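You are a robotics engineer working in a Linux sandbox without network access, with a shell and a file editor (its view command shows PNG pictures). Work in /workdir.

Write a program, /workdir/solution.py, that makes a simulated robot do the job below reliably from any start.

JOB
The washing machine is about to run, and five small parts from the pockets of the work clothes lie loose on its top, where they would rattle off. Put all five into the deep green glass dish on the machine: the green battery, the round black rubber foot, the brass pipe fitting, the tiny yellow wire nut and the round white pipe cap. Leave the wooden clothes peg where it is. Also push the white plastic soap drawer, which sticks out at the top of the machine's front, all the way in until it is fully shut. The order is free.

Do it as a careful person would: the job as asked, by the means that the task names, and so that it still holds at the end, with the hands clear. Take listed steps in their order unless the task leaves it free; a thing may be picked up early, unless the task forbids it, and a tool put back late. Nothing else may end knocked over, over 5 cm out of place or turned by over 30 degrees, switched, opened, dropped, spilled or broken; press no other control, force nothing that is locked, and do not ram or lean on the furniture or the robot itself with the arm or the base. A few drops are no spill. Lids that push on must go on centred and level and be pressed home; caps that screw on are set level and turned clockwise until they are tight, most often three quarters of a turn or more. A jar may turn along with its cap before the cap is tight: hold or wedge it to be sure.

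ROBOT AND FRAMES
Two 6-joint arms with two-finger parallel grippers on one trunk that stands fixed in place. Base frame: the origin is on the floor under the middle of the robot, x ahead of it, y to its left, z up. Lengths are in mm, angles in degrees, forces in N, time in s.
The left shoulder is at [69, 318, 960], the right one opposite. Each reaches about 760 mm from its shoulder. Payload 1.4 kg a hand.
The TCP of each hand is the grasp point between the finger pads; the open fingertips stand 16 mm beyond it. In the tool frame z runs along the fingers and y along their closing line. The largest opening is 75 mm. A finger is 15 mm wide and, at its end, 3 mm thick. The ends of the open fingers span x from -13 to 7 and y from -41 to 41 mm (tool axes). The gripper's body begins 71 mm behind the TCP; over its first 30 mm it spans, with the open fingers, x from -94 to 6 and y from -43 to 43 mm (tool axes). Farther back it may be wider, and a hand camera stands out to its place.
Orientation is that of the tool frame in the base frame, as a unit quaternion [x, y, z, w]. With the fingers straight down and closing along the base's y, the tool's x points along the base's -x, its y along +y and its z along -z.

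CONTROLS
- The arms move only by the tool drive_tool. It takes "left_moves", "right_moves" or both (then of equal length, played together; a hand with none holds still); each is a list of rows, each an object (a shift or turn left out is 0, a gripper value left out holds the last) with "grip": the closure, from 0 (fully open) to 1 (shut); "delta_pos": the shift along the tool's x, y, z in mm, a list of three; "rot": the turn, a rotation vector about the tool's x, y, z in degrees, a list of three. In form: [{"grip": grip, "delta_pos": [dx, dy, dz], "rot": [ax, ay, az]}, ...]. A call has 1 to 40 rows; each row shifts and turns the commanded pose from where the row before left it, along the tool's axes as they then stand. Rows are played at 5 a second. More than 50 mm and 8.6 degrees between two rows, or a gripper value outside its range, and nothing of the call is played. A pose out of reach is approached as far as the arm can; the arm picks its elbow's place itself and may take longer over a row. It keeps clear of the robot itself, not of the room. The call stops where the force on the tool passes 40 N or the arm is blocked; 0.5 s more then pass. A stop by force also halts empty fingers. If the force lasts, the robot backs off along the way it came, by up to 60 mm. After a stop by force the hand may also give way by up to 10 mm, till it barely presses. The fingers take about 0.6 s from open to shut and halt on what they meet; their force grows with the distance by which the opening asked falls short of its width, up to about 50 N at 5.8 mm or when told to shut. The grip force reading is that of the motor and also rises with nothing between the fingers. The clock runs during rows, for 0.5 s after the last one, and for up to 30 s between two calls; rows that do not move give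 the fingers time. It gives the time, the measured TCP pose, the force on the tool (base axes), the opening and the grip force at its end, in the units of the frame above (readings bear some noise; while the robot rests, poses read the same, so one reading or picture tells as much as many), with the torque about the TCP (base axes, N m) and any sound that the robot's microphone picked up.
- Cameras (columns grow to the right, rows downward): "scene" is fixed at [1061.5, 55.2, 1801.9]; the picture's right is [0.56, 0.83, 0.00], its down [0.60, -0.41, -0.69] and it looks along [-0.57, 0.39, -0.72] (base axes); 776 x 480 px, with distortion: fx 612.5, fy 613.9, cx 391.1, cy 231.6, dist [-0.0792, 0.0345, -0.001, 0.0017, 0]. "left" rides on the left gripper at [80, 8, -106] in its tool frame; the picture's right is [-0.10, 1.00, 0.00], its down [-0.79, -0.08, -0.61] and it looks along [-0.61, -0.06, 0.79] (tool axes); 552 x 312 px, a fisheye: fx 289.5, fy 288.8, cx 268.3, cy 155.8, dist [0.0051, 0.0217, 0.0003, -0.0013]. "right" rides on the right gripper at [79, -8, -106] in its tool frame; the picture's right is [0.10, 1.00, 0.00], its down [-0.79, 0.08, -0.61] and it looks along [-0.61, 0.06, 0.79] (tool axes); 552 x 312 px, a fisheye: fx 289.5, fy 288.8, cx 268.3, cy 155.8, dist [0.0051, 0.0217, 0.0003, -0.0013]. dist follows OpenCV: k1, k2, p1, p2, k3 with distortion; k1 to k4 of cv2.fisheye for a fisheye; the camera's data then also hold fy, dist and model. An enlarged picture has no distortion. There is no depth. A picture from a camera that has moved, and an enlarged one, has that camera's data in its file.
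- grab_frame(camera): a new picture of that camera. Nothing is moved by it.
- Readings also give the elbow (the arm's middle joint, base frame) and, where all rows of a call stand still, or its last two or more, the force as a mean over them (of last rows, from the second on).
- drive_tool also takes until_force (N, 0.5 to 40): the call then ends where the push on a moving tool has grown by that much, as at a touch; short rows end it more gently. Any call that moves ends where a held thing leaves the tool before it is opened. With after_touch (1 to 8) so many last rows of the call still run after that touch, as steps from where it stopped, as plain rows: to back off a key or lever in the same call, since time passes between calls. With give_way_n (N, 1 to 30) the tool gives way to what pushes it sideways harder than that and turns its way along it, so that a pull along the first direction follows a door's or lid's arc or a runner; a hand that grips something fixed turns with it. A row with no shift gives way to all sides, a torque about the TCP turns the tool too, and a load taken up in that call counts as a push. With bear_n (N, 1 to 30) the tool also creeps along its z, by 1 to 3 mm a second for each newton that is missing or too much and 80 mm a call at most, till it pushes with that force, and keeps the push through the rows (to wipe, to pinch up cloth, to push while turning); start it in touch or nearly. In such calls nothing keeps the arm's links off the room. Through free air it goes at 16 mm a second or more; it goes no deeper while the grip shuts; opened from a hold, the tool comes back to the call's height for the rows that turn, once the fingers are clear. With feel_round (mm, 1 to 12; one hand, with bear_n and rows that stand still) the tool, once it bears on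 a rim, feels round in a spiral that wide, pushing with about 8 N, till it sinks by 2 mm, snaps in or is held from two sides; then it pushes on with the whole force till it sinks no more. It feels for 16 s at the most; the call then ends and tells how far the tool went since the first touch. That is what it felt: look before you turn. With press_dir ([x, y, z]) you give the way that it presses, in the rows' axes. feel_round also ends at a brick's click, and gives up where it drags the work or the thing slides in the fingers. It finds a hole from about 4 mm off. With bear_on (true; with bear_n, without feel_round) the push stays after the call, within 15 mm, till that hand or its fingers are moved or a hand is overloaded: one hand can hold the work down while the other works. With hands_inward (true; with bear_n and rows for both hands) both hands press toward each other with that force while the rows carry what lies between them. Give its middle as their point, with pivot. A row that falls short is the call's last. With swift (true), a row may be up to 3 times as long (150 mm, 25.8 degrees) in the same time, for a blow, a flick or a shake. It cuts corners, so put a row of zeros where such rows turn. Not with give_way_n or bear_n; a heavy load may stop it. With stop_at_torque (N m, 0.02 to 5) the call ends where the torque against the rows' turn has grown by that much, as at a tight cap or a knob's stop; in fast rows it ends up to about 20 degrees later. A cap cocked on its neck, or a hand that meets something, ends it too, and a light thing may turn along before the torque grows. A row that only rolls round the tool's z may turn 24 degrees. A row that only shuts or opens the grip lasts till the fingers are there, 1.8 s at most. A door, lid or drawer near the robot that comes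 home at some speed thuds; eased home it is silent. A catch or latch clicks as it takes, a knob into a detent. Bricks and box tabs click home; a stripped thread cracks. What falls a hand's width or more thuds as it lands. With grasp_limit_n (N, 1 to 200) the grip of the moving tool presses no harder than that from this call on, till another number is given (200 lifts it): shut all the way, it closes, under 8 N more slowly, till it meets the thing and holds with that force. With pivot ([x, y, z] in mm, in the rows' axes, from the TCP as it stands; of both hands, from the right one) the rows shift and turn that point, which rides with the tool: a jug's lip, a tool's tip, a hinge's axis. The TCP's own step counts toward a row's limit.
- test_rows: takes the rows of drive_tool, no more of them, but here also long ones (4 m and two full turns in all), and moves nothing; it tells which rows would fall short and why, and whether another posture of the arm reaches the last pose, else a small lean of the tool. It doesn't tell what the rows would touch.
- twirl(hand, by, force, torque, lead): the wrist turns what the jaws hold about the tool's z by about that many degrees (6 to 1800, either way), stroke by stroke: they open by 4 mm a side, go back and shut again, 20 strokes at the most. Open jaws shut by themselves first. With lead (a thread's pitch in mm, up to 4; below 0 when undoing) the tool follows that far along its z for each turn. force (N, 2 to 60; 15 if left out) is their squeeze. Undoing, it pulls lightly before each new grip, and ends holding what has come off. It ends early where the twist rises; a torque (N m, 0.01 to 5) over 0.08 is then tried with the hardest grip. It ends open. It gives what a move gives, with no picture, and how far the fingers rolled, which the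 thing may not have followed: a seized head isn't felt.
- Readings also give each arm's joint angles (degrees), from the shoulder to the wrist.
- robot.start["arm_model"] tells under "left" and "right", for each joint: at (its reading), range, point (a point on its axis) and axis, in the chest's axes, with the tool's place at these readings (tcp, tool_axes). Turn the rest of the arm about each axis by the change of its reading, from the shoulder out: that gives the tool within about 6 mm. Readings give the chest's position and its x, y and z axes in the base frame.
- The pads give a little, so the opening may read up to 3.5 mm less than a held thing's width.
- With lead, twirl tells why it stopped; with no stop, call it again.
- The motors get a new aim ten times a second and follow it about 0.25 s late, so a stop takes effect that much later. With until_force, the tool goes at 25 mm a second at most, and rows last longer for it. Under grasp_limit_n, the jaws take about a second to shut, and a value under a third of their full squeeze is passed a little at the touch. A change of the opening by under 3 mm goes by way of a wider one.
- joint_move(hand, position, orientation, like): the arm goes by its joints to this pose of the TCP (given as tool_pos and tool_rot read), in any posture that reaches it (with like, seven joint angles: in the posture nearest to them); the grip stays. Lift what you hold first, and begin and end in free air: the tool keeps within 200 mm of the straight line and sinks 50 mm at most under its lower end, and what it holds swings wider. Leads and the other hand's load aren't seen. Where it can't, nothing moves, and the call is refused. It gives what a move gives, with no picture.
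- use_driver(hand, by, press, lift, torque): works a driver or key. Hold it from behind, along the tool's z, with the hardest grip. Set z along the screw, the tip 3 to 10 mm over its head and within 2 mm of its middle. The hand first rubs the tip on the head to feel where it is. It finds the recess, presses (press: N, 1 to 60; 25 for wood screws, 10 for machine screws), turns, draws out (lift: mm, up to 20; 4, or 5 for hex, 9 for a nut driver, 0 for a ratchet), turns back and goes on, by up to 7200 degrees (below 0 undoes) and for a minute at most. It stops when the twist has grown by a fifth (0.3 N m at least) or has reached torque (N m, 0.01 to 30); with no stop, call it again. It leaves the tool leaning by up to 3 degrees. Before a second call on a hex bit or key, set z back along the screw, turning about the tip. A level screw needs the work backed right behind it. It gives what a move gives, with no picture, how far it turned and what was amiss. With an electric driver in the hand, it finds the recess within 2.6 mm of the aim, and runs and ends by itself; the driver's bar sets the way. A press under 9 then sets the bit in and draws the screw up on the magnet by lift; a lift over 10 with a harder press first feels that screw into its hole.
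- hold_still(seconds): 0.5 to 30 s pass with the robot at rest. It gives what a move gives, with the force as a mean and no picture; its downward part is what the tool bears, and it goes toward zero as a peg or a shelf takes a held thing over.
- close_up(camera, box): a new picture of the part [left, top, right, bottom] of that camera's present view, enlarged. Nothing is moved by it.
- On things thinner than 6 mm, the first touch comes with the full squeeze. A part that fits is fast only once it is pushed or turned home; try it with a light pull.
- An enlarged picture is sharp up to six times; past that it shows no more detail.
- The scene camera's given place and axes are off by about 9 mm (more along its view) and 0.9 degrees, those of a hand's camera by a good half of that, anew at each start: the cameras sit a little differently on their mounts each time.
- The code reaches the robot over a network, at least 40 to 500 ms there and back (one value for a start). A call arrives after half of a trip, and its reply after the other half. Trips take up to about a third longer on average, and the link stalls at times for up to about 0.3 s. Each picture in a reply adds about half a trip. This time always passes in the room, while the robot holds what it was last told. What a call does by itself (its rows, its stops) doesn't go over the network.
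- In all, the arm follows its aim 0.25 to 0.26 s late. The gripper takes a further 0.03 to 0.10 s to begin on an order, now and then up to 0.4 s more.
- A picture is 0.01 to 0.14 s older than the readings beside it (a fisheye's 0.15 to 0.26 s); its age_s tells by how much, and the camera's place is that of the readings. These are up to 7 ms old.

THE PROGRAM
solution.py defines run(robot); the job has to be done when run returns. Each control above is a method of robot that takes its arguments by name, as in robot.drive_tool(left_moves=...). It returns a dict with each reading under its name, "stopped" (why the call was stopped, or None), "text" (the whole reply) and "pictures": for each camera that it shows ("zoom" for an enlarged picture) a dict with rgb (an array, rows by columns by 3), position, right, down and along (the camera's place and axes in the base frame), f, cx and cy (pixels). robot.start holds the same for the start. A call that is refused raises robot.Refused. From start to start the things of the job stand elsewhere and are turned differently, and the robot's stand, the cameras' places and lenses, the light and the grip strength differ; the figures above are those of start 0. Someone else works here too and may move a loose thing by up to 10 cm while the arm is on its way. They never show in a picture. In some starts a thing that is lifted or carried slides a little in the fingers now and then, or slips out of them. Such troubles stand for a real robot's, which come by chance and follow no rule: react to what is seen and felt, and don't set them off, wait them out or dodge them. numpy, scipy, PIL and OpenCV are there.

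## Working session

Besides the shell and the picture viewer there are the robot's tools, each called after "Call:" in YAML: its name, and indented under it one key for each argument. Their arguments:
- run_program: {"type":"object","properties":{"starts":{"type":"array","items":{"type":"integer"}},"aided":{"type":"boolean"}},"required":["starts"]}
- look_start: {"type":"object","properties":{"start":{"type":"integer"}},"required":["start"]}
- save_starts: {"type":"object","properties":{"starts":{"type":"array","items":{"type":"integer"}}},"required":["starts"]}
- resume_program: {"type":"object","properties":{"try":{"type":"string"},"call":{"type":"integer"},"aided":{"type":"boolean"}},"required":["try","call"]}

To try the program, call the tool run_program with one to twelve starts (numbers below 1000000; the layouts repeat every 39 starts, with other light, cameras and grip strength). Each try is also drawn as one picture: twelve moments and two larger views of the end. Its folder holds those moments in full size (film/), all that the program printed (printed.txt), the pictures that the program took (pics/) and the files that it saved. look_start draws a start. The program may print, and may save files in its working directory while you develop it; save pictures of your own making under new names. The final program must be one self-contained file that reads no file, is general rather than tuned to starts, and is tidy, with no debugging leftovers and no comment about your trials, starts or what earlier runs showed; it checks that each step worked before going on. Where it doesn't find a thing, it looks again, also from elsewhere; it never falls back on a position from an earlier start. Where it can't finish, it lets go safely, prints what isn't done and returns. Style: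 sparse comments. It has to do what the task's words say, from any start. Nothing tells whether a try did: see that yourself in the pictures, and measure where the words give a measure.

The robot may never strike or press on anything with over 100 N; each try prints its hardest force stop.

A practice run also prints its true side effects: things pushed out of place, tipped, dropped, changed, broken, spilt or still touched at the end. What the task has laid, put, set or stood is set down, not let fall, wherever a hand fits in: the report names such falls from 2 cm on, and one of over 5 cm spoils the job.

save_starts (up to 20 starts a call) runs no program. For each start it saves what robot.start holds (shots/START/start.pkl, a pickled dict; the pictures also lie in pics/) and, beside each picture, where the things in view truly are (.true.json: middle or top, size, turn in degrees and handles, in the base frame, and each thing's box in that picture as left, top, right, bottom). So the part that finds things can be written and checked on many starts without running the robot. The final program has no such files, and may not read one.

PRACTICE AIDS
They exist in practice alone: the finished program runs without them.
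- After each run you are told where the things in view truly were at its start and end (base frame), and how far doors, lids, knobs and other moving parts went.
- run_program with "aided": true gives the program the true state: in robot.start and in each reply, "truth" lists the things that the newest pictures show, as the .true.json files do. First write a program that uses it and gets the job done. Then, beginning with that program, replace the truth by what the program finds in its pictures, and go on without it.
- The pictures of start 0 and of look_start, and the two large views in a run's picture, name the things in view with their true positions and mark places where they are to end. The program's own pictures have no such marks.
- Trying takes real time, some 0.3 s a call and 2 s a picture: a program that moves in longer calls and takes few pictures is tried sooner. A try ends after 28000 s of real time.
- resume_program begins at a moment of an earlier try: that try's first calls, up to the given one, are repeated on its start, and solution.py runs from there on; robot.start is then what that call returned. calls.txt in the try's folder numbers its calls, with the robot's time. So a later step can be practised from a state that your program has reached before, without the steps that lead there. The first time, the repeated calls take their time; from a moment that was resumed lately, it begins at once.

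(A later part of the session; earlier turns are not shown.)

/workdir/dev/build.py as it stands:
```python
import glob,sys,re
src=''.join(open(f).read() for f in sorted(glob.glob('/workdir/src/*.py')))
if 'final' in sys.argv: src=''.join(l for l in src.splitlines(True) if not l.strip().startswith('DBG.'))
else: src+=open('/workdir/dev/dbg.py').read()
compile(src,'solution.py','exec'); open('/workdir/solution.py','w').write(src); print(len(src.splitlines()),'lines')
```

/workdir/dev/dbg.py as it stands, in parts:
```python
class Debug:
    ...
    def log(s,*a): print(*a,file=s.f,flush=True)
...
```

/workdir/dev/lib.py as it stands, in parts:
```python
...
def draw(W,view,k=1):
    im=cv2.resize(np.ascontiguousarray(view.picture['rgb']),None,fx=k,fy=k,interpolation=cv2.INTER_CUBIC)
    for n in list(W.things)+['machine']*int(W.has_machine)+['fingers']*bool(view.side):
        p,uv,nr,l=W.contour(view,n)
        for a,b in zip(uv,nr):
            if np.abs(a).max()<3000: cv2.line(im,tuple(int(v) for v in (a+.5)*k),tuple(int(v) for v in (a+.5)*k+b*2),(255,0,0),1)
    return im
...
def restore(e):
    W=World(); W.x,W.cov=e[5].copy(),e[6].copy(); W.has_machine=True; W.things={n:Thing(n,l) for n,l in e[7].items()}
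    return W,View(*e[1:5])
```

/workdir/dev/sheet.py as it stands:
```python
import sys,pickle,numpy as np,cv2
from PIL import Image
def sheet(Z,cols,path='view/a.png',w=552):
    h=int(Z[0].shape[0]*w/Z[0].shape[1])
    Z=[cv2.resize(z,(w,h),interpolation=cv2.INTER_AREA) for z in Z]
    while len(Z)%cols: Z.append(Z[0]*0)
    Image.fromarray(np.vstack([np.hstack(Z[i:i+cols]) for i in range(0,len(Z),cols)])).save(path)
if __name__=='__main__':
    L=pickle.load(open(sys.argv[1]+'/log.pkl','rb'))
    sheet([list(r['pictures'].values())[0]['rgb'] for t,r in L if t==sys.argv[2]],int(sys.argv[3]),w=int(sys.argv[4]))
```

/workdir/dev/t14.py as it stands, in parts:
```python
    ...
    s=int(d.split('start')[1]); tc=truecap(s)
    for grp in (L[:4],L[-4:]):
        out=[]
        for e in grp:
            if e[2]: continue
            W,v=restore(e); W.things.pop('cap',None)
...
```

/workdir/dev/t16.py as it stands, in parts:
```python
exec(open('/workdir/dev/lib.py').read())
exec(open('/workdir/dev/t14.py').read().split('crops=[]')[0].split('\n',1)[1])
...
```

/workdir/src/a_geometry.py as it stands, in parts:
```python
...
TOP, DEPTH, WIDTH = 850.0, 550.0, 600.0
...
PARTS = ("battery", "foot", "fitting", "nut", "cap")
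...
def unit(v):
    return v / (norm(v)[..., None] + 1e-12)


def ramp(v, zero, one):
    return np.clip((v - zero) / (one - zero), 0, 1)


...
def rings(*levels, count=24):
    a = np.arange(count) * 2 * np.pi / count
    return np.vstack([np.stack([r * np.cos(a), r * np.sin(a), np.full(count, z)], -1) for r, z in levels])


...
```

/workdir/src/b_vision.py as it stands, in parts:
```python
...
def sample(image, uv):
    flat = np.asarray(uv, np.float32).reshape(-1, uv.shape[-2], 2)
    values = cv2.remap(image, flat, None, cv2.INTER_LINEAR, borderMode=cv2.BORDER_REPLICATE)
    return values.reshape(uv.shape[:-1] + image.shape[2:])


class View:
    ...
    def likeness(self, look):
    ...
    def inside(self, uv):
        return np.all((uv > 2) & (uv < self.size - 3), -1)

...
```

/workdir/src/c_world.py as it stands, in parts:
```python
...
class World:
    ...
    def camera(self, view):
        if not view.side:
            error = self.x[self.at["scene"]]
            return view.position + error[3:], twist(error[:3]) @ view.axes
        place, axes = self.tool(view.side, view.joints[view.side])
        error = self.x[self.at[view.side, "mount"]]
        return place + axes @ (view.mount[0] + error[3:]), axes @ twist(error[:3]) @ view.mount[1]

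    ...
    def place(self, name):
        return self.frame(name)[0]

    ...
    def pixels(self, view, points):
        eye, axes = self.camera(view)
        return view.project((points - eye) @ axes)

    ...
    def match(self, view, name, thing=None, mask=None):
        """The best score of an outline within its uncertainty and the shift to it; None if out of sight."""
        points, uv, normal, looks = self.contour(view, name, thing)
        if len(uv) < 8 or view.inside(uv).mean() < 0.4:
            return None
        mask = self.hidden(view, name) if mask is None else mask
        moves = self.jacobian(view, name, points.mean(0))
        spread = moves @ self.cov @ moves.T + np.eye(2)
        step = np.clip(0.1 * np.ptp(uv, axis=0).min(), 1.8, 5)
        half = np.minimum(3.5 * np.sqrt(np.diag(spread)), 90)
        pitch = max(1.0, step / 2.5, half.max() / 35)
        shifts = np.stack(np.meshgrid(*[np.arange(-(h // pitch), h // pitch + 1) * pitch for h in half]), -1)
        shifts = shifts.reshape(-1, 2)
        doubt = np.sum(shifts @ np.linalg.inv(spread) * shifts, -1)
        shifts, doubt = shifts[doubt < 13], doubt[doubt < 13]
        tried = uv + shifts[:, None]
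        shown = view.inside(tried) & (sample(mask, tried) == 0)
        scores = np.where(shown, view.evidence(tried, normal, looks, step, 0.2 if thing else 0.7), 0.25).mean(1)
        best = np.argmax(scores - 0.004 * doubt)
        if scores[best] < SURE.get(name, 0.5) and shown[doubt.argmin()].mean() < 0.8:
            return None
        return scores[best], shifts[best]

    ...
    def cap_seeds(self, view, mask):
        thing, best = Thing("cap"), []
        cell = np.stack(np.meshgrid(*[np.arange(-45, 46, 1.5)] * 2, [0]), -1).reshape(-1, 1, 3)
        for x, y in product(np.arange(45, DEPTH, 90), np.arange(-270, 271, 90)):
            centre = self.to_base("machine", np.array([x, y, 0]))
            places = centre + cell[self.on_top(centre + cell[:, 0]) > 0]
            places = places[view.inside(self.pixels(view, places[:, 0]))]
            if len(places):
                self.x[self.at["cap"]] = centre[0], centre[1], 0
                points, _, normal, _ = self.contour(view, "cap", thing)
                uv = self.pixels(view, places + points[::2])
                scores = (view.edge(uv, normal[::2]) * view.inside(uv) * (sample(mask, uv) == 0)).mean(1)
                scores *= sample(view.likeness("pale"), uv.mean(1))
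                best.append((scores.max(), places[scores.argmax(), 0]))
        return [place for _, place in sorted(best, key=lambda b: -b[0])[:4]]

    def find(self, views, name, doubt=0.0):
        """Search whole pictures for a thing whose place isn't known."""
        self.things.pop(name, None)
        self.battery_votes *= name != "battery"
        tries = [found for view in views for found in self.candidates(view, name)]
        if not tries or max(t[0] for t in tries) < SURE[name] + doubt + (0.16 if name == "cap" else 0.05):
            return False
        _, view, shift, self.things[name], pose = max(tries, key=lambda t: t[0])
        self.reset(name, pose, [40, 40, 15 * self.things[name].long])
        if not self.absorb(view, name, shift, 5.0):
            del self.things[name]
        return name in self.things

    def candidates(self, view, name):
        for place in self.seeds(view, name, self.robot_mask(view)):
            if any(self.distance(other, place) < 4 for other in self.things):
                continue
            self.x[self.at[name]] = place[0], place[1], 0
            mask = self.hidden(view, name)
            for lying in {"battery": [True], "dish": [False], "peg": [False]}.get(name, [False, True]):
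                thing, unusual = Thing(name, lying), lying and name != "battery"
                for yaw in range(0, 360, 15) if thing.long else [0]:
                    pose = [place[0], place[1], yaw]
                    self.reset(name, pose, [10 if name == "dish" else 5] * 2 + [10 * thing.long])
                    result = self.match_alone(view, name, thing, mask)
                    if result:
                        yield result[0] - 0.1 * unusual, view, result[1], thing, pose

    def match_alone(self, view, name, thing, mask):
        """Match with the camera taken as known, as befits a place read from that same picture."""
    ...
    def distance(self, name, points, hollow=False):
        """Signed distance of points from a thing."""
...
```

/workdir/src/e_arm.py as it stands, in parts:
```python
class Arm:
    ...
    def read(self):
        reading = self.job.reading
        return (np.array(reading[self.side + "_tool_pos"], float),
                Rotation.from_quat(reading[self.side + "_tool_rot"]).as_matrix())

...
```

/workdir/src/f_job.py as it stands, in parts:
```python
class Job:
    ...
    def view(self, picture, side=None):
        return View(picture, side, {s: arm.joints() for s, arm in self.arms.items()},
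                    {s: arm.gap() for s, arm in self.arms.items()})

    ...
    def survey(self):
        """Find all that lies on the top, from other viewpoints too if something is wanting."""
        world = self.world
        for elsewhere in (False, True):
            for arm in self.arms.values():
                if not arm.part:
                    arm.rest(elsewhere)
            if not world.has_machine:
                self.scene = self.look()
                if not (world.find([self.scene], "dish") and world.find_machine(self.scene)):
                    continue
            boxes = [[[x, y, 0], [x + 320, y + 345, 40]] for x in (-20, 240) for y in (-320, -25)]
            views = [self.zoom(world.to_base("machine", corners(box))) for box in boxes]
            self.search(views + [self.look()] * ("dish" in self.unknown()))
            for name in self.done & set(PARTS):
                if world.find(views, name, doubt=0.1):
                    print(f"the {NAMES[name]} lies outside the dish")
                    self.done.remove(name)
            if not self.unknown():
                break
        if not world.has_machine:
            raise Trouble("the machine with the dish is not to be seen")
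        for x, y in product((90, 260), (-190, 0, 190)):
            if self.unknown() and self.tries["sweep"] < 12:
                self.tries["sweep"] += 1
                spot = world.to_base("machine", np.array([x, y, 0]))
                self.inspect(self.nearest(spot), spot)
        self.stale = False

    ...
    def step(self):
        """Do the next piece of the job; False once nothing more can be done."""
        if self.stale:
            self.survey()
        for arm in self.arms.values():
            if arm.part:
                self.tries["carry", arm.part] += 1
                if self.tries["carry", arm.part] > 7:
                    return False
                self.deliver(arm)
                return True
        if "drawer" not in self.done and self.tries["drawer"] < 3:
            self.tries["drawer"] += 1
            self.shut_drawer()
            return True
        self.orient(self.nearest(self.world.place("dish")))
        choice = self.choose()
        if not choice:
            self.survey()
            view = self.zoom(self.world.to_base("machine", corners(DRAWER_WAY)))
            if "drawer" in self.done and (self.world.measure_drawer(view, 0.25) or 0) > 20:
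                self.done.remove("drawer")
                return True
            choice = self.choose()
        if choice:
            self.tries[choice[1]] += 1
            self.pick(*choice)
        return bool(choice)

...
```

```bash
cd /workdir && python - <<'E'
import re
p='src/c_world.py'; s=open(p).read()
old=s[s.index("                scores *= sample(view.likeness(\"pale\"), uv.mean(1))"):s.index("    def find(self, views")]
new='''                scores *= sample(view.likeness("pale"), uv.mean(1))
                i = np.argsort(-scores)[:60]
                scores = scores[i] * self.cap_shading(view, places[i], mask)
                best.append((scores.max(), places[i[scores.argmax()], 0]))
        return [place for score, place in sorted(best, key=lambda b: -b[0])[:4] if score > 0.1]

    def cap_shading(self, view, places, mask, shift=0):
        """From 0 to 1 as the wall of a cap there is darker than both its face and the top round it."""
        wall, shades = rings((14.8, 5)), []
        wall = wall[wall[:, :2] @ unit((self.camera(view)[0] - self.place("cap"))[:2]) > 5]
        for points, share in ((wall, 35), (rings((8, 22)), 50), (rings((36, 0)), 50)):
            uv = self.pixels(view, places + points) + shift
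            shade = np.where(view.inside(uv) & (sample(mask, uv) == 0), sample(view.value, uv), 0.9)
            shades.append(np.log(np.percentile(shade, share, axis=-1) + 0.02))
        return ramp(np.minimum(*shades[1:]) - shades[0], 0.15, 0.35) * ramp(shades[1] - shades[2], -0.5, -0.3)

'''
s=s.replace(old,new)
s=s.replace('''SURE[name] + doubt + (0.16 if name == "cap" else 0.05):''','''SURE[name] + doubt:''')
s=s.replace("def find(self, views, name, doubt=0.0):","def find(self, views, name, doubt=0.05):")
s=s.replace('''                    if result:
                        yield result[0] - 0.1 * unusual, view, result[1], thing, pose''','''                    if result:
                        score, shift = result
                        score *= self.cap_shading(view, self.place(name), mask, shift) if name == "cap" else 1
                        yield score - 0.1 * unusual, view, shift, thing, pose''')
open(p,'w').write(s)
p='src/f_job.py'; s=open(p).read()
s=s.replace("doubt=0.1)","doubt=0.15)")
open(p,'w').write(s)
E
sed -i 's/for grp in (L\[:4\],L\[-4:\]):/for grp in (L[:4],L[4:9],L[-4:]):/; s/            if e\[2\]: continue//' dev/t14.py; time python dev/t14.py 012 013
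```

```text
012_start0 T 2:0.90 2:0.81L | F 2:0.26L(439,557 e82) 1:0.26L(571,439 e92) 2:0.26L(440,555 e81) 1:0.17L(689,488 e210) 3:0.16(692,496 
012_start0 T 8:0.90 6:0.84 6:0.83 8:0.60L 6:0.55L 6:0.53L | F 7:0.23L(429,549 e81) 5:0.00L(747,797 e72)
012_start0 T  | F 32:0.00L(666,488 e206) 32:0.00(666,488 e206)
012_start12 T 4:0.80 2:0.70 4:0.67L 2:0.59L | F 1:0.44L(-195,-499 e7) 1:0.44L(-25,-699 e179) 3:0.43(-26,-696 e175) 1:0.35(-195,-499 e7) 3:0.35L(-26,
012_start12 T 5:0.49 5:0.49 6:0.46 7:0.46 5:0.45L 6:0.45 8:0.45 8:0.45 5:0 | F 7:0.07L(51,-476 e5) 8:0.00L(133,-826 e195) 8:0.00(119,-909 e112) 7:0.00(51,-476 e5)
012_start12 T  | F 31:0.50L(-203,-487 e5) 31:0.37(-203,-487 e5) 32:0.37L(53,-472 e4) 31:0.29L(-202,-608 e6) 33:0.28L(-2
012_start14 T 2:0.93 2:0.73L | F 2:0.26L(576,37 e1) 2:0.23L(594,-227 e16) 1:0.20L(594,-229 e17) 3:0.17(717,-333 e110) 2:0.15(594,-227
012_start14 T 8:0.97 8:0.67L 6:0.58 7:0.50L 7:0.49 6:0.47L 5:0.23L 5:0.04 | F 9:0.14(596,74 e29) 9:0.05L(593,68 e26) 9:0.04L(596,74 e29) 8:0.00L(846,-321 e129) 6:0.00L(742,-323 e
012_start14 T  | F 32:0.28L(566,-449 e3) 35:0.00L(839,-323 e130) 32:0.00(566,-449 e3)
012_start16 T 4:0.86 2:0.86 3:0.75 2:0.64L 4:0.63L 3:0.55L 1:0.42 1:0.42L | F 1:0.48L(577,-88 e3) 3:0.44L(575,-139 e2) 3:0.39L(723,-289 e11) 2:0.33L(582,268 e1) 2:0.29(577,7 e2) 
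012_start16 T 7:0.69 5:0.47 6:0.43 7:0.42L 6:0.34L 5:0.28L | F 9:0.60L(572,-193 e0) 9:0.28L(873,-295 e8) 9:0.20L(774,-271 e31) 9:0.16(873,-295 e8) 8:0.13(803,-179 
012_start16 T  | F 57:0.53L(586,-291 e9) 57:0.45L(577,-183 e1) 55:0.43L(577,-183 e1) 55:0.42L(579,-231 e3) 57:0.32(586,
012_start24 T 2:0.87 2:0.87 2:0.76L 2:0.76L | F 1:0.20(793,239 e10) 1:0.20L(566,421 e81) 1:0.18(566,421 e81) 2:0.15L(580,376 e60) 2:0.15L(574,387 e6
012_start24 T 7:0.83 7:0.59L 6:0.58 6:0.56L 8:0.56 8:0.44L | F 6:0.57(817,366 e83) 6:0.29L(817,366 e83) 9:0.07(821,354 e71) 9:0.06(823,355 e71) 9:0.00L(823,355 e71
012_start24 T  | F 66:0.00L(817,442 e140) 66:0.00(817,442 e140) 64:0.00L(817,442 e140) 64:0.00(817,442 e140)
012_start9 T 2:0.95 2:0.94 4:0.94 2:0.65L 2:0.63L 4:0.62L | F 1:0.19(724,287 e90) 1:0.19(731,294 e90) 1:0.19L(724,287 e90) 1:0.18L(731,294 e90) 1:0.15(768,477 e19
012_start9 T 9:0.95 9:0.95 7:0.94 7:0.94 9:0.65L 7:0.64L 9:0.64L 7:0.63L  | F 9:0.00L(743,610 e155) 8:0.00L(690,528 e251) 7:0.00L(498,350 e37) 6:0.00L(653,340 e140) 6:0.00L(498,3
012_start9 T  | F 78:0.00L(692,532 e242) 76:0.00L(690,532 e243)
013_start42 T 3:0.63 2:0.25L 2:0.20 1:0.19L 1:0.16 3:0.06L | F 2:0.27(620,-173 e65) 3:0.24L(766,-421 e46) 2:0.24L(620,-173 e65) 1:0.22(763,-422 e45) 1:0.21(611,-15
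013_start42 T 9:0.68 7:0.60 9:0.52L 7:0.50L 8:0.27L 8:0.00 | F 7:0.43(690,145 e0) 6:0.38(685,-157 e127) 7:0.37L(690,145 e0) 6:0.37L(685,-157 e127) 8:0.28L(638,-451
013_start42 T 33:0.00L | F 34:0.26L(767,-408 e45) 32:0.20L(724,-451 e1) 32:0.19L(766,-408 e45) 34:0.14L(1058,-449 e6) 34:0.12(7
013_start44 T 2:0.61 4:0.60 4:0.59 1:0.55 3:0.52 1:0.48L 4:0.46L 3:0.46L 2 | F 2:0.46L(574,198 e0) 3:0.34L(628,-52 e56) 2:0.30L(613,-65 e41) 3:0.28(628,-52 e56) 2:0.28(613,-65 e41
013_start44 T 9:0.88 7:0.76 6:0.70 8:0.58 8:0.58 7:0.54L 5:0.53 5:0.51L 9: | F 6:0.65(754,75 e177) 9:0.54(746,135 e116) 9:0.50(758,135 e116) 6:0.44L(754,75 e177) 9:0.28L(758,135 e
013_start44 T  | F 35:0.40L(1056,-321 e7) 35:0.16(1056,-321 e7) 36:0.10L(835,-55 e269) 36:0.00(835,-55 e269) 36:0.00L(7
013_start48 T 4:0.90 4:0.89 2:0.89 2:0.89 2:0.81L 4:0.81L 4:0.81L 2:0.78L | F 1:0.22(722,305 e97) 2:0.16L(503,349 e20) 1:0.13L(722,305 e97) 1:0.13L(499,354 e20) 3:0.10L(739,642 e
013_start48 T 8:0.92 8:0.90 8:0.77L 8:0.76L 5:0.56 5:0.55 5:0.48L 5:0.47L  | F 6:0.76(473,678 e66) 6:0.75(722,466 e209) 6:0.65L(473,678 e66) 6:0.23L(722,466 e209) 8:0.10L(647,369 
013_start48 T  | F 34:0.10L(723,624 e154) 34:0.07(723,624 e154)
013_start63 T 3:1.00 2:1.00 3:0.56L 2:0.56L | F 1:0.15L(397,503 e20) 1:0.10(808,388 e83) 2:0.09L(398,501 e19) 3:0.04L(799,381 e86) 1:0.04L(808,388 e
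013_start63 T 8:1.00 6:0.76 6:0.71 6:0.69L 6:0.67L 8:0.55L 7:0.53 7:0.38L | F 7:0.59(815,370 e83) 7:0.27L(815,370 e83) 9:0.00L(650,399 e121) 9:0.00(650,399 e121) 7:0.00L(711,391 
013_start63 T  | F 34:0.00L(642,415 e127) 33:0.00L(642,415 e127) 32:0.00L(652,412 e132)
013_start65 T 3:0.59 3:0.58 4:0.57 4:0.57 2:0.55 3:0.53L 2:0.51 2:0.48L 2: | F 1:0.37L(571,-305 e3) 3:0.36L(571,-305 e2) 1:0.32L(817,-238 e160) 3:0.31(571,-305 e2) 3:0.25L(631,13 
013_start65 T 6:0.91 6:0.71L 8:0.68 8:0.56L 5:0.06 5:0.00L 5:0.00L 5:0.00 | F 6:0.72(717,76 e124) 6:0.41L(717,76 e124) 8:0.29L(1017,-395 e6) 8:0.27L(634,10 e64) 9:0.21(797,-162 e
013_start65 T 28:0.61 29:0.59 30:0.59 28:0.58 30:0.56 28:0.48L 27:0.46L 29 | F 27:0.32L(783,-234 e166) 27:0.16(783,-234 e166) 29:0.14L(782,-236 e165) 30:0.12L(855,-127 e264) 29:0.
013_start72 T 4:0.89 4:0.86 2:0.84 2:0.84 4:0.82L 4:0.81L 2:0.78L 2:0.75L | F 1:0.46L(281,-398 e2) 1:0.36(281,-398 e2) 1:0.33L(394,-288 e27) 2:0.31L(626,-58 e20) 2:0.24(626,-58 e
013_start72 T 5:0.96 5:0.94 8:0.87 8:0.87 9:0.83 7:0.82 7:0.82 9:0.81 8:0. | F 5:0.26(610,-479 e190) 5:0.23L(610,-479 e190) 7:0.00L(646,-66 e26) 7:0.00(646,-66 e26) 6:0.00(866,-56
013_start72 T  | F 39:0.44L(287,-414 e3) 39:0.36(287,-414 e3) 39:0.10L(660,-499 e205) 41:0.06L(658,-498 e207) 41:0.00L(
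013_start75 T 2:0.91 2:0.65L 2:0.22L 2:0.09 4:0.03L 4:0.00 | F 1:0.26L(648,-362 e41) 3:0.26L(660,-359 e43) 1:0.26(640,-361 e42) 1:0.25(648,-362 e41) 1:0.25(710,-22
013_start75 T 8:0.92 8:0.67L 5:0.62L 5:0.58 5:0.57 6:0.56 5:0.47L 6:0.36L  | F 9:0.46L(854,188 e0) 7:0.41L(850,184 e5) 7:0.21L(698,-221 e152) 8:0.11L(699,-227 e153) 8:0.00L(671,-2
013_start75 T  | F 35:0.19(726,189 e1) 35:0.18(749,189 e1) 33:0.18(689,191 e-0) 33:0.12(776,189 e0) 35:0.12L(861,188 e0
013_start77 T 2:0.93 2:0.93 4:0.93 4:0.92 4:0.92 4:0.91 2:0.91 2:0.67L 2:0 | F 2:0.50L(568,-71 e2) 1:0.21L(610,-313 e44) 1:0.20(610,-313 e44) 3:0.15(825,-334 e129) 1:0.14(824,-334
013_start77 T 8:0.94 8:0.94 8:0.93 8:0.93 7:0.92 7:0.91 7:0.89 7:0.89 9:0. | F 6:0.00L(925,-403 e54) 6:0.00(925,-403 e54) 6:0.00(901,-401 e56) 6:0.00L(889,-382 e75) 6:0.00(889,-38
013_start77 T  | F 33:0.53L(567,-63 e2) 33:0.15(867,138 e3) 35:0.14(872,138 e3) 35:0.13(798,139 e3) 34:0.12(846,-150 e2
real	3m25.054s
user	3m20.493s
sys	0m0.428s
```

```bash
cd /workdir && sed -i 's/places = centre + cell\[self.on_top(centre + cell\[:, 0\]) > 0\]/places = centre + cell[self.on_top(centre + cell[:, 0]) > 13]/' src/c_world.py && python - <<'E'
exec(open('/workdir/dev/lib.py').read())
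Z=[]
for d,n in (('013_start48',6),('013_start44',9),('013_start72',29),('012_start12',6)):
    e=[e for e in pickle.load(open('runs/%s/views.pkl'%d,'rb')) if e[0]==n][0]
    W,v=restore(e); im=draw(W,v,2); W.things.pop('cap',None)
    for sc,_,sh,th,pose in list(W.candidates(v,'cap')):
        if th.lying or sc<.3: continue
        c=(W.pixels(v,np.array([*pose[:2],TOP+11]))+sh)*2; cv2.putText(im,'%.2f'%sc,tuple(c.astype(int)),0,.6,(0,0,255),2); cv2.circle(im,tuple(c.astype(int)),2,(0,255,0),-1)
    Z.append(im)
sheet(Z,2,w=1000)
E
```

```text
(no output)
```

View /workdir/view/a.png

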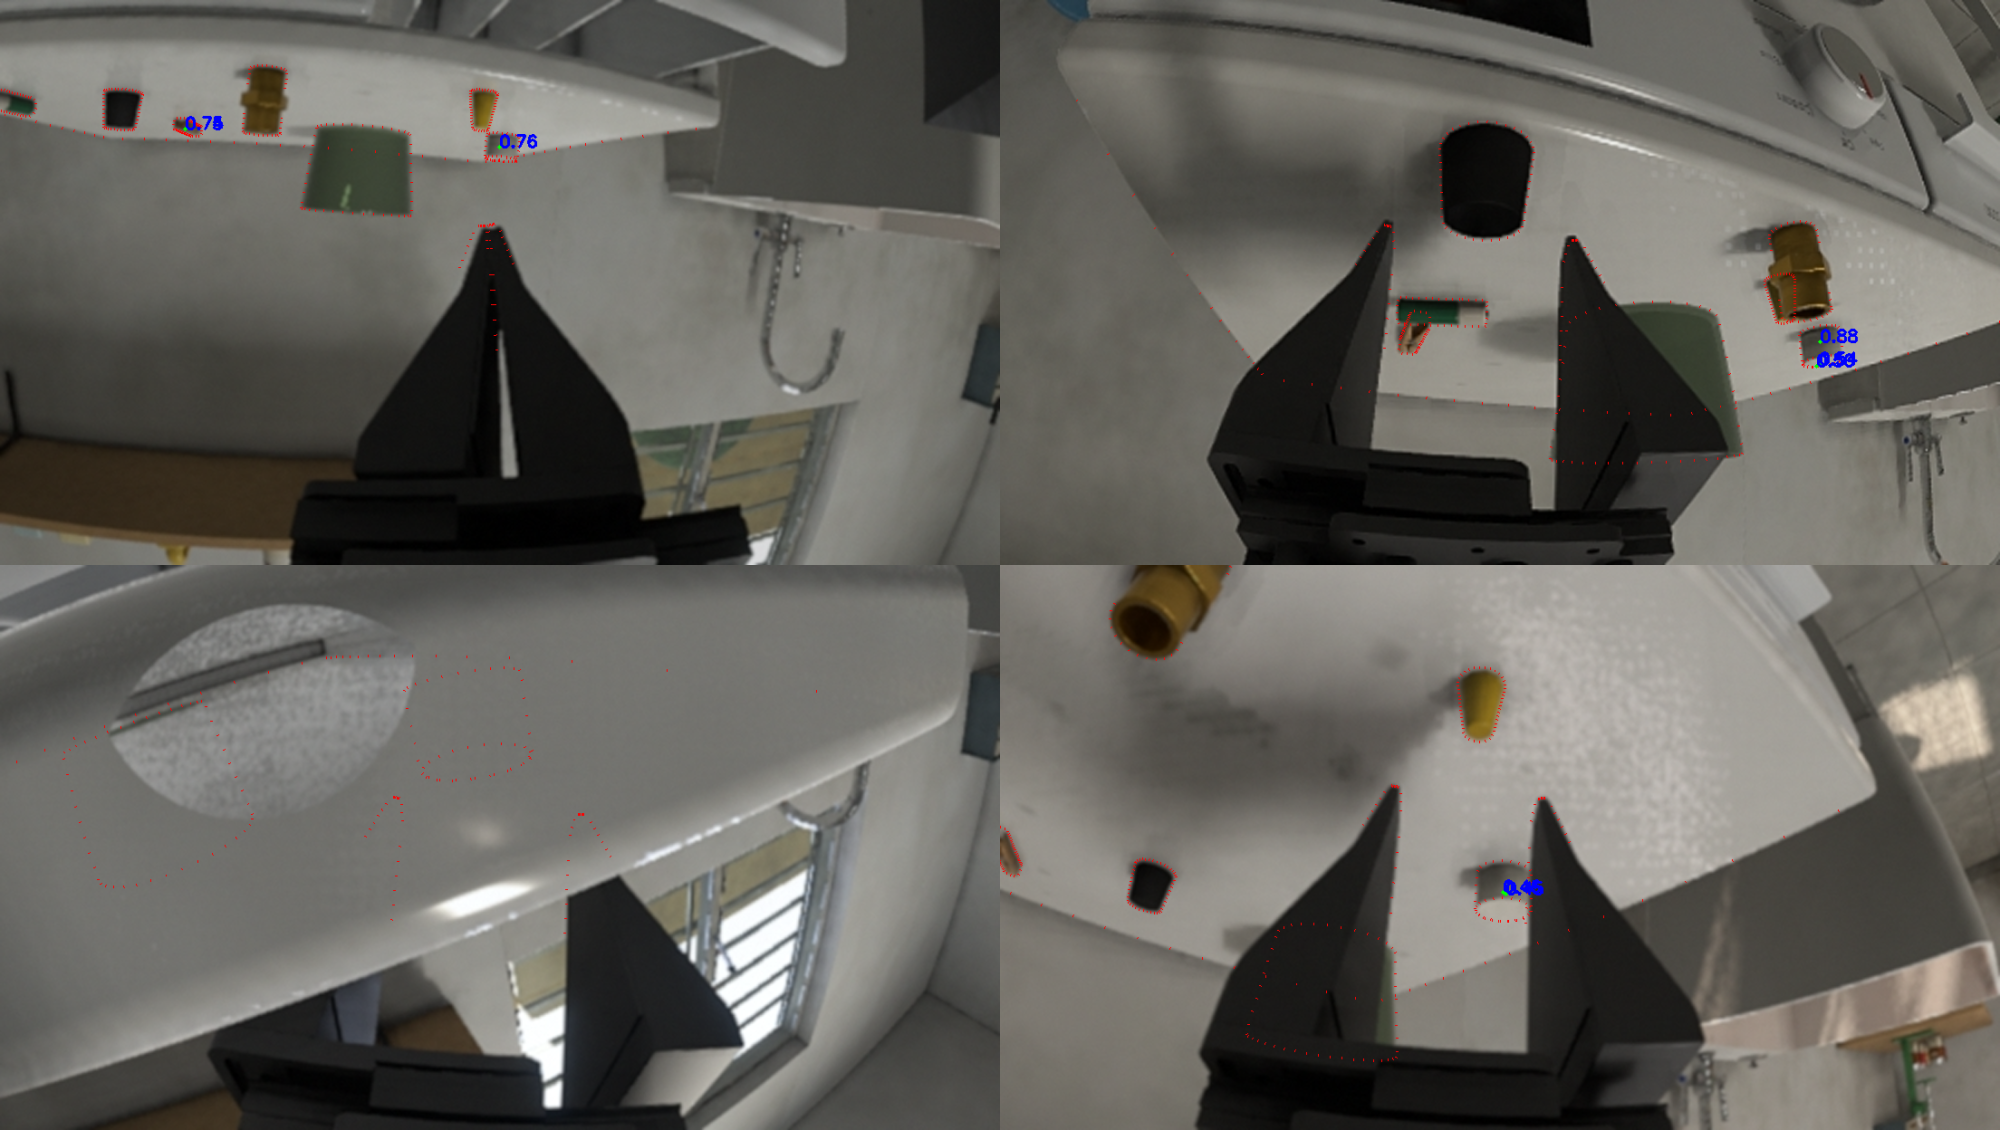

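```bash
cd /workdir && python - <<'E'
p='src/c_world.py'; s=open(p).read()
s=s.replace('''        if len(uv) < 8 or view.inside(uv).mean() < 0.4:
            return None''','''        if len(uv) < 8 or view.inside(uv).mean() < 0.4 or self.camera(view)[0][2] < TOP + 20:
            return None''')
s=s.replace('''            if any(self.distance(other, place) < 4 for other in self.things):
                continue''','''            grazing = unit(self.camera(view)[0] - place)[2] < 0.25
            if grazing or any(self.distance(other, place) < 4 for other in self.things):
                continue''')
open(p,'w').write(s)
p='src/f_job.py'; s=open(p).read()
s=s.replace('''        if not choice:
            self.survey()
''','''        if not choice:
            for name in PARTS:
                self.world.things.pop(name, None)
            self.survey()
''')
open(p,'w').write(s)
E
python dev/build.py; python -c "
print([(s,s%39) for s in (1004,2032,3010,4025,5002,60071,70018,80043,90029,100014)])"
```

```text
1336 lines
[(1004, 29), (2032, 4), (3010, 7), (4025, 8), (5002, 10), (60071, 11), (70018, 13), (80043, 15), (90029, 17), (100014, 18)]
```

Call:
run_program:
  starts: [1004,2032,3010,4025,5002,60071,70018,80043,90029,100014]

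```text
start 1004: the program ran to its end; ended at 355 s after 206 calls; force stops 0; side effects: none; picture: runs/014_start1004/film.png
truly, at the start (base frame, mm): small battery middle [337.0, -627.0, 857.0], turned -33.0 degrees; glass dish middle [549.0, -668.0, 893.0], turned -52.0 degrees; chair foot middle [363.0, -501.0, 863.0], turned 11.0 degrees; brass nipple middle [659.0, -540.0, 868.0], turned 169.0 degrees; wire nut middle [560.0, -525.0, 861.0], turned -147.0 degrees; pipe cap middle [590.0, -427.0, 861.0], turned 74.0 degrees; washing machine soap drawer middle [447.0, -326.0, 770.0], slid to 100.0 (shut 0.0, open 200.0); washing machine start button middle [148.0, -650.0, 760.0], slid to -0.0 (shut 0.0, open 2.0); washing machine power button middle [222.0, -575.0, 760.0], slid to -0.0 (shut 0.0, open 2.0); washing machine program dial middle [326.0, -460.0, 776.0], turned to -0.0 degrees (shut 0.0, open 315.0); clothes peg middle [535.0, -817.0, 855.0], turned -45.0 degrees
truly, at the end (base frame, mm): glass dish middle [550.0, -668.0, 893.0], turned -52.0 degrees; washing machine soap drawer middle [518.0, -397.0, 770.0], slid to -0.0 (shut 0.0, open 200.0); washing machine power button middle [222.0, -575.0, 760.0], slid to -0.0 (shut 0.0, open 2.0); washing machine program dial middle [326.0, -460.0, 776.0], turned to -0.0 degrees (shut 0.0, open 315.0); washing machine start button middle [148.0, -650.0, 760.0], slid to -0.0 (shut 0.0, open 2.0)
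truly, parts that move: washing machine soap drawer slides from 0 (shut) to 200 (open) mm: 100 at the start, -0 to 100 on the way, -0 at the end; washing machine start button slides from 0 (shut) to 2 (open) mm: -0 at the start, -0 to -0 on the way, -0 at the end; washing machine power button slides from 0 (shut) to 2 (open) mm: -0 at the start, -0 to -0 on the way, -0 at the end; washing machine program dial turns from 0 (shut) to 315 (open) degrees: -0 at the start, -0 to -0 on the way, -0 at the end; washing machine door turns from 0 (shut) to 130 (open) degrees: 0 at the start, 0 to 0 on the way, 0 at the end
things on the top are not where they were
Not done: soap drawer

start 2032: the program ran to its end; ended at 239 s after 140 calls; force stops 0; side effects: none; picture: runs/014_start2032/film.png
truly, at the start (base frame, mm): small battery middle [699.0, -345.0, 857.0], turned -5.0 degrees; glass dish middle [784.0, -114.0, 893.0], turned -55.0 degrees; chair foot middle [598.0, -341.0, 863.0], turned -80.0 degrees; brass nipple middle [681.0, -254.0, 868.0], turned 145.0 degrees; wire nut middle [674.0, 15.0, 861.0], turned -74.0 degrees; pipe cap middle [634.0, -74.0, 861.0], turned -128.0 degrees; washing machine soap drawer middle [547.0, 86.0, 770.0], slid to 100.0 (shut 0.0, open 200.0); washing machine start button middle [564.0, -355.0, 760.0], slid to -0.0 (shut 0.0, open 2.0); washing machine power button middle [564.0, -250.0, 760.0], slid to -0.0 (shut 0.0, open 2.0); washing machine program dial middle [556.0, -95.0, 776.0], turned to -0.0 degrees (shut 0.0, open 315.0); clothes peg middle [800.0, -324.0, 855.0], turned 0.0 degrees
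truly, at the end (base frame, mm): small battery middle [804.0, -122.0, 871.0], turned -57.0 degrees; glass dish middle [784.0, -114.0, 893.0], turned -54.0 degrees; chair foot middle [776.0, -113.0, 867.0], turned -61.0 degrees; brass nipple middle [758.0, -134.0, 863.0], turned 38.0 degrees; wire nut middle [762.0, -86.0, 865.0], turned -22.0 degrees; pipe cap middle [800.0, -88.0, 865.0], turned -138.0 degrees; washing machine soap drawer middle [647.0, 86.0, 770.0], slid to -0.0 (shut 0.0, open 200.0)
truly, parts that move: washing machine soap drawer slides from 0 (shut) to 200 (open) mm: 100 at the start, -0 to 100 on the way, -0 at the end; washing machine start button slides from 0 (shut) to 2 (open) mm: -0 at the start, -0 to -0 on the way, -0 at the end; washing machine power button slides from 0 (shut) to 2 (open) mm: -0 at the start, -0 to -0 on the way, -0 at the end; washing machine program dial turns from 0 (shut) to 315 (open) degrees: -0 at the start, -0 to -0 on the way, -0 at the end; washing machine door turns from 0 (shut) to 130 (open) degrees: 0 at the start, 0 to 0 on the way, 0 at the end
All five parts are in the dish and the soap drawer is shut.

start 3010: the program ran to its end; ended at 257 s after 129 calls; force stops 0; side effects: none; picture: runs/014_start3010/film.png
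truly, at the start (base frame, mm): small battery middle [411.0, -445.0, 857.0], turned 148.0 degrees; glass dish middle [621.0, -535.0, 893.0], turned 35.0 degrees; chair foot middle [312.0, -547.0, 863.0], turned 120.0 degrees; brass nipple middle [431.0, -525.0, 868.0], turned -144.0 degrees; wire nut middle [532.0, -399.0, 861.0], turned 130.0 degrees; pipe cap middle [600.0, -338.0, 861.0], turned -36.0 degrees; washing machine soap drawer middle [447.0, -326.0, 770.0], slid to 100.0 (shut 0.0, open 200.0); washing machine start button middle [148.0, -650.0, 760.0], slid to -0.0 (shut 0.0, open 2.0); washing machine power button middle [222.0, -575.0, 760.0], slid to -0.0 (shut 0.0, open 2.0); washing machine program dial middle [326.0, -460.0, 776.0], turned to -0.0 degrees (shut 0.0, open 315.0); clothes peg middle [466.0, -665.0, 855.0], turned -45.0 degrees
truly, at the end (base frame, mm): glass dish middle [621.0, -535.0, 893.0], turned 35.0 degrees; chair foot middle [590.0, -533.0, 867.0], turned -8.0 degrees; pipe cap middle [624.0, -518.0, 872.0], turned -111.0 degrees; washing machine soap drawer middle [518.0, -397.0, 770.0], slid to -0.0 (shut 0.0, open 200.0); washing machine program dial middle [326.0, -460.0, 776.0], turned to -0.0 degrees (shut 0.0, open 315.0); washing machine power button middle [222.0, -575.0, 760.0], slid to -0.0 (shut 0.0, open 2.0); washing machine start button middle [148.0, -650.0, 760.0], slid to -0.0 (shut 0.0, open 2.0); clothes peg middle [466.0, -665.0, 855.0], turned -45.0 degrees
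truly, parts that move: washing machine soap drawer slides from 0 (shut) to 200 (open) mm: 100 at the start, -0 to 100 on the way, -0 at the end; washing machine start button slides from 0 (shut) to 2 (open) mm: -0 at the start, -0 to -0 on the way, -0 at the end; washing machine power button slides from 0 (shut) to 2 (open) mm: -0 at the start, -0 to -0 on the way, -0 at the end; washing machine program dial turns from 0 (shut) to 315 (open) degrees: -0 at the start, -0 to -0 on the way, -0 at the end; washing machine door turns from 0 (shut) to 130 (open) degrees: 0 at the start, 0 to 0 on the way, 0 at the end
All five parts are in the dish and the soap drawer is shut.

start 4025: the program ran to its end; ended at 387 s after 190 calls; force stops 0; side effects: none; picture: runs/014_start4025/film.png
truly, at the start (base frame, mm): small battery middle [498.0, -529.0, 857.0], turned 69.0 degrees; glass dish middle [764.0, -421.0, 893.0], turned 47.0 degrees; chair foot middle [450.0, -272.0, 863.0], turned -28.0 degrees; brass nipple middle [500.0, -186.0, 868.0], turned 127.0 degrees; wire nut middle [610.0, -284.0, 861.0], turned 29.0 degrees; pipe cap middle [704.0, -249.0, 861.0], turned 94.0 degrees; washing machine soap drawer middle [518.0, -114.0, 770.0], slid to 100.0 (shut 0.0, open 200.0); clothes peg middle [576.0, -576.0, 855.0], turned -45.0 degrees; washing machine program dial middle [396.0, -248.0, 776.0], turned to -0.0 degrees (shut 0.0, open 315.0)
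truly, at the end (base frame, mm): small battery middle [774.0, -434.0, 861.0], turned 112.0 degrees; glass dish middle [764.0, -421.0, 893.0], turned 48.0 degrees; chair foot middle [740.0, -443.0, 867.0], turned -31.0 degrees; brass nipple middle [793.0, -410.0, 863.0], turned -161.0 degrees; wire nut middle [762.0, -452.0, 860.0], turned -89.0 degrees; pipe cap middle [760.0, -396.0, 869.0], turned 51.0 degrees; washing machine soap drawer middle [589.0, -185.0, 770.0], slid to -0.0 (shut 0.0, open 200.0); washing machine start button middle [218.0, -437.0, 760.0], slid to -0.0 (shut 0.0, open 2.0); washing machine power button middle [293.0, -363.0, 760.0], slid to -0.0 (shut 0.0, open 2.0); washing machine program dial middle [396.0, -248.0, 776.0], turned to -0.0 degrees (shut 0.0, open 315.0)
truly, parts that move: washing machine soap drawer slides from 0 (shut) to 200 (open) mm: 100 at the start, -0 to 100 on the way, -0 at the end; washing machine program dial turns from 0 (shut) to 315 (open) degrees: -0 at the start, -0 to -0 on the way, -0 at the end; washing machine start button slides from 0 (shut) to 2 (open) mm: -0 at the start, -0 to -0 on the way, -0 at the end; washing machine power button slides from 0 (shut) to 2 (open) mm: -0 at the start, -0 to -0 on the way, -0 at the end; washing machine door turns from 0 (shut) to 130 (open) degrees: 0 at the start, 0 to 0 on the way, 0 at the end; washing machine drum turns from 0 (shut) to 120 (open) degrees: 0 at the start, 0 to 0 on the way, 0 at the end
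Not done: soap drawer

start 5002: the program ran to its end; ended at 236 s after 136 calls; force stops 0; side effects: none; picture: runs/014_start5002/film.png
truly, at the start (base frame, mm): small battery middle [726.0, -330.0, 857.0], turned -30.0 degrees; glass dish middle [754.0, -32.0, 893.0], turned -5.0 degrees; chair foot middle [650.0, -79.0, 863.0], turned 15.0 degrees; brass nipple middle [703.0, -209.0, 868.0], turned -54.0 degrees; wire nut middle [638.0, 44.0, 861.0], turned 174.0 degrees; pipe cap middle [660.0, 98.0, 861.0], turned -172.0 degrees; washing machine soap drawer middle [597.0, 86.0, 770.0], slid to 100.0 (shut 0.0, open 200.0); washing machine power button middle [614.0, -250.0, 760.0], slid to -0.0 (shut 0.0, open 2.0); washing machine start button middle [614.0, -355.0, 760.0], slid to -0.0 (shut 0.0, open 2.0); washing machine program dial middle [606.0, -95.0, 776.0], turned to -0.0 degrees (shut 0.0, open 315.0)
truly, at the end (base frame, mm): small battery middle [750.0, -50.0, 861.0], turned 20.0 degrees; glass dish middle [754.0, -32.0, 893.0], turned -5.0 degrees; chair foot middle [771.0, -21.0, 867.0], turned -124.0 degrees; brass nipple middle [735.0, -35.0, 863.0], turned 103.0 degrees; wire nut middle [762.0, 3.0, 860.0], turned -95.0 degrees; pipe cap middle [736.0, -11.0, 869.0], turned 17.0 degrees; washing machine soap drawer middle [697.0, 86.0, 770.0], slid to -0.0 (shut 0.0, open 200.0)
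truly, parts that move: washing machine soap drawer slides from 0 (shut) to 200 (open) mm: 100 at the start, 0 to 100 on the way, -0 at the end; washing machine power button slides from 0 (shut) to 2 (open) mm: -0 at the start, -0 to -0 on the way, -0 at the end; washing machine start button slides from 0 (shut) to 2 (open) mm: -0 at the start, -0 to -0 on the way, -0 at the end; washing machine program dial turns from 0 (shut) to 315 (open) degrees: -0 at the start, -0 to -0 on the way, -0 at the end; washing machine door turns from 0 (shut) to 130 (open) degrees: 0 at the start, 0 to 0 on the way, 0 at the end
All five parts are in the dish and the soap drawer is shut.

start 60071: the simulator could not run this start; take another

start 70018: the program ran to its end; ended at 275 s after 136 calls; force stops 0; side effects: none; picture: runs/014_start70018/film.png
truly, at the start (base frame, mm): small battery middle [310.0, -776.0, 857.0], turned 105.0 degrees; glass dish middle [494.0, -750.0, 893.0], turned -25.0 degrees; chair foot middle [309.0, -699.0, 863.0], turned -94.0 degrees; brass nipple middle [450.0, -527.0, 868.0], turned 29.0 degrees; wire nut middle [523.0, -474.0, 861.0], turned -94.0 degrees; pipe cap middle [540.0, -543.0, 861.0], turned -84.0 degrees; washing machine soap drawer middle [483.0, -362.0, 770.0], slid to 100.0 (shut 0.0, open 200.0); washing machine program dial middle [361.0, -495.0, 776.0], turned to -0.0 degrees (shut 0.0, open 315.0); washing machine power button middle [257.0, -611.0, 760.0], slid to -0.0 (shut 0.0, open 2.0)
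truly, at the end (base frame, mm): glass dish middle [494.0, -750.0, 893.0], turned -25.0 degrees; washing machine soap drawer middle [553.0, -432.0, 770.0], slid to -0.0 (shut 0.0, open 200.0); washing machine program dial middle [361.0, -495.0, 776.0], turned to -0.0 degrees (shut 0.0, open 315.0); washing machine power button middle [257.0, -611.0, 760.0], slid to -0.0 (shut 0.0, open 2.0); washing machine start button middle [183.0, -685.0, 760.0], slid to -0.0 (shut 0.0, open 2.0)
truly, parts that move: washing machine soap drawer slides from 0 (shut) to 200 (open) mm: 100 at the start, -0 to 100 on the way, -0 at the end; washing machine program dial turns from 0 (shut) to 315 (open) degrees: -0 at the start, -0 to -0 on the way, -0 at the end; washing machine power button slides from 0 (shut) to 2 (open) mm: -0 at the start, -0 to -0 on the way, -0 at the end; washing machine start button slides from 0 (shut) to 2 (open) mm: -0 at the start, -0 to -0 on the way, -0 at the end; washing machine door turns from 0 (shut) to 130 (open) degrees: 0 at the start, 0 to 0 on the way, 0 at the end
All five parts are in the dish and the soap drawer is shut.

start 80043: the program ran to its end; ended at 237 s after 126 calls; force stops 0; side effects: none; picture: runs/014_start80043/film.png
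truly, at the start (base frame, mm): small battery middle [561.0, 271.0, 857.0], turned 63.0 degrees; glass dish middle [650.0, 595.0, 893.0], turned 97.0 degrees; chair foot middle [537.0, 385.0, 863.0], turned -150.0 degrees; brass nipple middle [367.0, 477.0, 868.0], turned -171.0 degrees; wire nut middle [335.0, 600.0, 861.0], turned -17.0 degrees; pipe cap middle [413.0, 424.0, 861.0], turned -100.0 degrees; washing machine soap drawer middle [326.0, 447.0, 770.0], slid to 100.0 (shut 0.0, open 200.0); washing machine program dial middle [460.0, 326.0, 776.0], turned to -0.0 degrees (shut 0.0, open 315.0); washing machine power button middle [575.0, 222.0, 760.0], slid to -0.0 (shut 0.0, open 2.0); washing machine start button middle [650.0, 148.0, 760.0], slid to -0.0 (shut 0.0, open 2.0); clothes peg middle [769.0, 486.0, 855.0], turned 45.0 degrees; washing machine door middle [471.0, 326.0, 442.0], turned to 0.0 degrees (shut 0.0, open 130.0)
truly, at the end (base frame, mm): small battery middle [619.0, 597.0, 861.0], turned 80.0 degrees; glass dish middle [650.0, 595.0, 893.0], turned 97.0 degrees; chair foot middle [672.0, 613.0, 867.0], turned 97.0 degrees; wire nut middle [673.0, 590.0, 860.0], turned 131.0 degrees; pipe cap middle [638.0, 574.0, 865.0], turned -78.0 degrees; washing machine soap drawer middle [397.0, 518.0, 770.0], slid to -0.0 (shut 0.0, open 200.0); washing machine program dial middle [460.0, 326.0, 776.0], turned to -0.0 degrees (shut 0.0, open 315.0)
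truly, parts that move: washing machine soap drawer slides from 0 (shut) to 200 (open) mm: 100 at the start, -0 to 100 on the way, -0 at the end; washing machine program dial turns from 0 (shut) to 315 (open) degrees: -0 at the start, -0 to -0 on the way, -0 at the end; washing machine power button slides from 0 (shut) to 2 (open) mm: -0 at the start, -0 to -0 on the way, -0 at the end; washing machine start button slides from 0 (shut) to 2 (open) mm: -0 at the start, -0 to -0 on the way, -0 at the end; washing machine door turns from 0 (shut) to 130 (open) degrees: 0 at the start, 0 to 0 on the way, 0 at the end
All five parts are in the dish and the soap drawer is shut.

start 90029: the program ran to its end; ended at 355 s after 185 calls; force stops 0; side effects: none; picture: runs/014_start90029/film.png
truly, at the start (base frame, mm): small battery middle [400.0, -517.0, 857.0], turned -27.0 degrees; glass dish middle [629.0, -527.0, 893.0], turned 48.0 degrees; chair foot middle [517.0, -353.0, 863.0], turned -23.0 degrees; brass nipple middle [450.0, -371.0, 868.0], turned -82.0 degrees; wire nut middle [570.0, -344.0, 861.0], turned 100.0 degrees; pipe cap middle [598.0, -420.0, 861.0], turned -137.0 degrees; washing machine soap drawer middle [447.0, -326.0, 770.0], slid to 100.0 (shut 0.0, open 200.0); washing machine power button middle [222.0, -575.0, 760.0], slid to -0.0 (shut 0.0, open 2.0); washing machine start button middle [148.0, -650.0, 760.0], slid to -0.0 (shut 0.0, open 2.0); washing machine program dial middle [326.0, -460.0, 776.0], turned to -0.0 degrees (shut 0.0, open 315.0); clothes peg middle [475.0, -656.0, 855.0], turned -45.0 degrees
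truly, at the end (base frame, mm): glass dish middle [629.0, -527.0, 893.0], turned 48.0 degrees; chair foot middle [636.0, -536.0, 867.0], turned -92.0 degrees; brass nipple middle [651.0, -553.0, 872.0], turned -135.0 degrees; wire nut middle [599.0, -540.0, 860.0], turned -77.0 degrees; pipe cap middle [609.0, -507.0, 869.0], turned -143.0 degrees; washing machine soap drawer middle [518.0, -397.0, 770.0], slid to -0.0 (shut 0.0, open 200.0); washing machine power button middle [222.0, -575.0, 760.0], slid to -0.0 (shut 0.0, open 2.0); washing machine start button middle [148.0, -650.0, 760.0], slid to -0.0 (shut 0.0, open 2.0); washing machine program dial middle [326.0, -460.0, 776.0], turned to -0.0 degrees (shut 0.0, open 315.0)
truly, parts that move: washing machine soap drawer slides from 0 (shut) to 200 (open) mm: 100 at the start, -0 to 100 on the way, -0 at the end; washing machine power button slides from 0 (shut) to 2 (open) mm: -0 at the start, -0 to -0 on the way, -0 at the end; washing machine start button slides from 0 (shut) to 2 (open) mm: -0 at the start, -0 to -0 on the way, -0 at the end; washing machine program dial turns from 0 (shut) to 315 (open) degrees: -0 at the start, -0 to -0 on the way, -0 at the end; washing machine door turns from 0 (shut) to 130 (open) degrees: 0 at the start, 0 to 0 on the way, 0 at the end
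Not done: soap drawer

start 100014: the program ran to its end; ended at 278 s after 136 calls; force stops 0; side effects: none; picture: runs/014_start100014/film.png
truly, at the start (base frame, mm): small battery middle [687.0, -297.0, 857.0], turned -49.0 degrees; glass dish middle [785.0, -194.0, 893.0], turned -95.0 degrees; chair foot middle [593.0, -307.0, 863.0], turned 141.0 degrees; brass nipple middle [638.0, -114.0, 868.0], turned -157.0 degrees; wire nut middle [676.0, -42.0, 861.0], turned 131.0 degrees; pipe cap middle [602.0, -8.0, 861.0], turned 109.0 degrees; washing machine soap drawer middle [547.0, 86.0, 770.0], slid to 100.0 (shut 0.0, open 200.0); washing machine start button middle [564.0, -355.0, 760.0], slid to -0.0 (shut 0.0, open 2.0); washing machine power button middle [564.0, -250.0, 760.0], slid to -0.0 (shut 0.0, open 2.0); washing machine program dial middle [556.0, -95.0, 776.0], turned to -0.0 degrees (shut 0.0, open 315.0); clothes peg middle [800.0, -363.0, 855.0], turned 0.0 degrees
truly, at the end (base frame, mm): small battery middle [796.0, -212.0, 870.0], turned 15.0 degrees; glass dish middle [784.0, -194.0, 893.0], turned -95.0 degrees; chair foot middle [787.0, -194.0, 867.0], turned 148.0 degrees; brass nipple middle [761.0, -214.0, 863.0], turned 44.0 degrees; wire nut middle [775.0, -158.0, 860.0], turned 104.0 degrees; pipe cap middle [814.0, -186.0, 869.0], turned 95.0 degrees; washing machine soap drawer middle [647.0, 86.0, 770.0], slid to -0.0 (shut 0.0, open 200.0)
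truly, parts that move: washing machine soap drawer slides from 0 (shut) to 200 (open) mm: 100 at the start, -0 to 100 on the way, -0 at the end; washing machine start button slides from 0 (shut) to 2 (open) mm: -0 at the start, -0 to -0 on the way, -0 at the end; washing machine power button slides from 0 (shut) to 2 (open) mm: -0 at the start, -0 to -0 on the way, -0 at the end; washing machine program dial turns from 0 (shut) to 315 (open) degrees: -0 at the start, -0 to -0 on the way, -0 at the end; washing machine door turns from 0 (shut) to 130 (open) degrees: 0 at the start, 0 to 0 on the way, 0 at the end
All five parts are in the dish and the soap drawer is shut.
```

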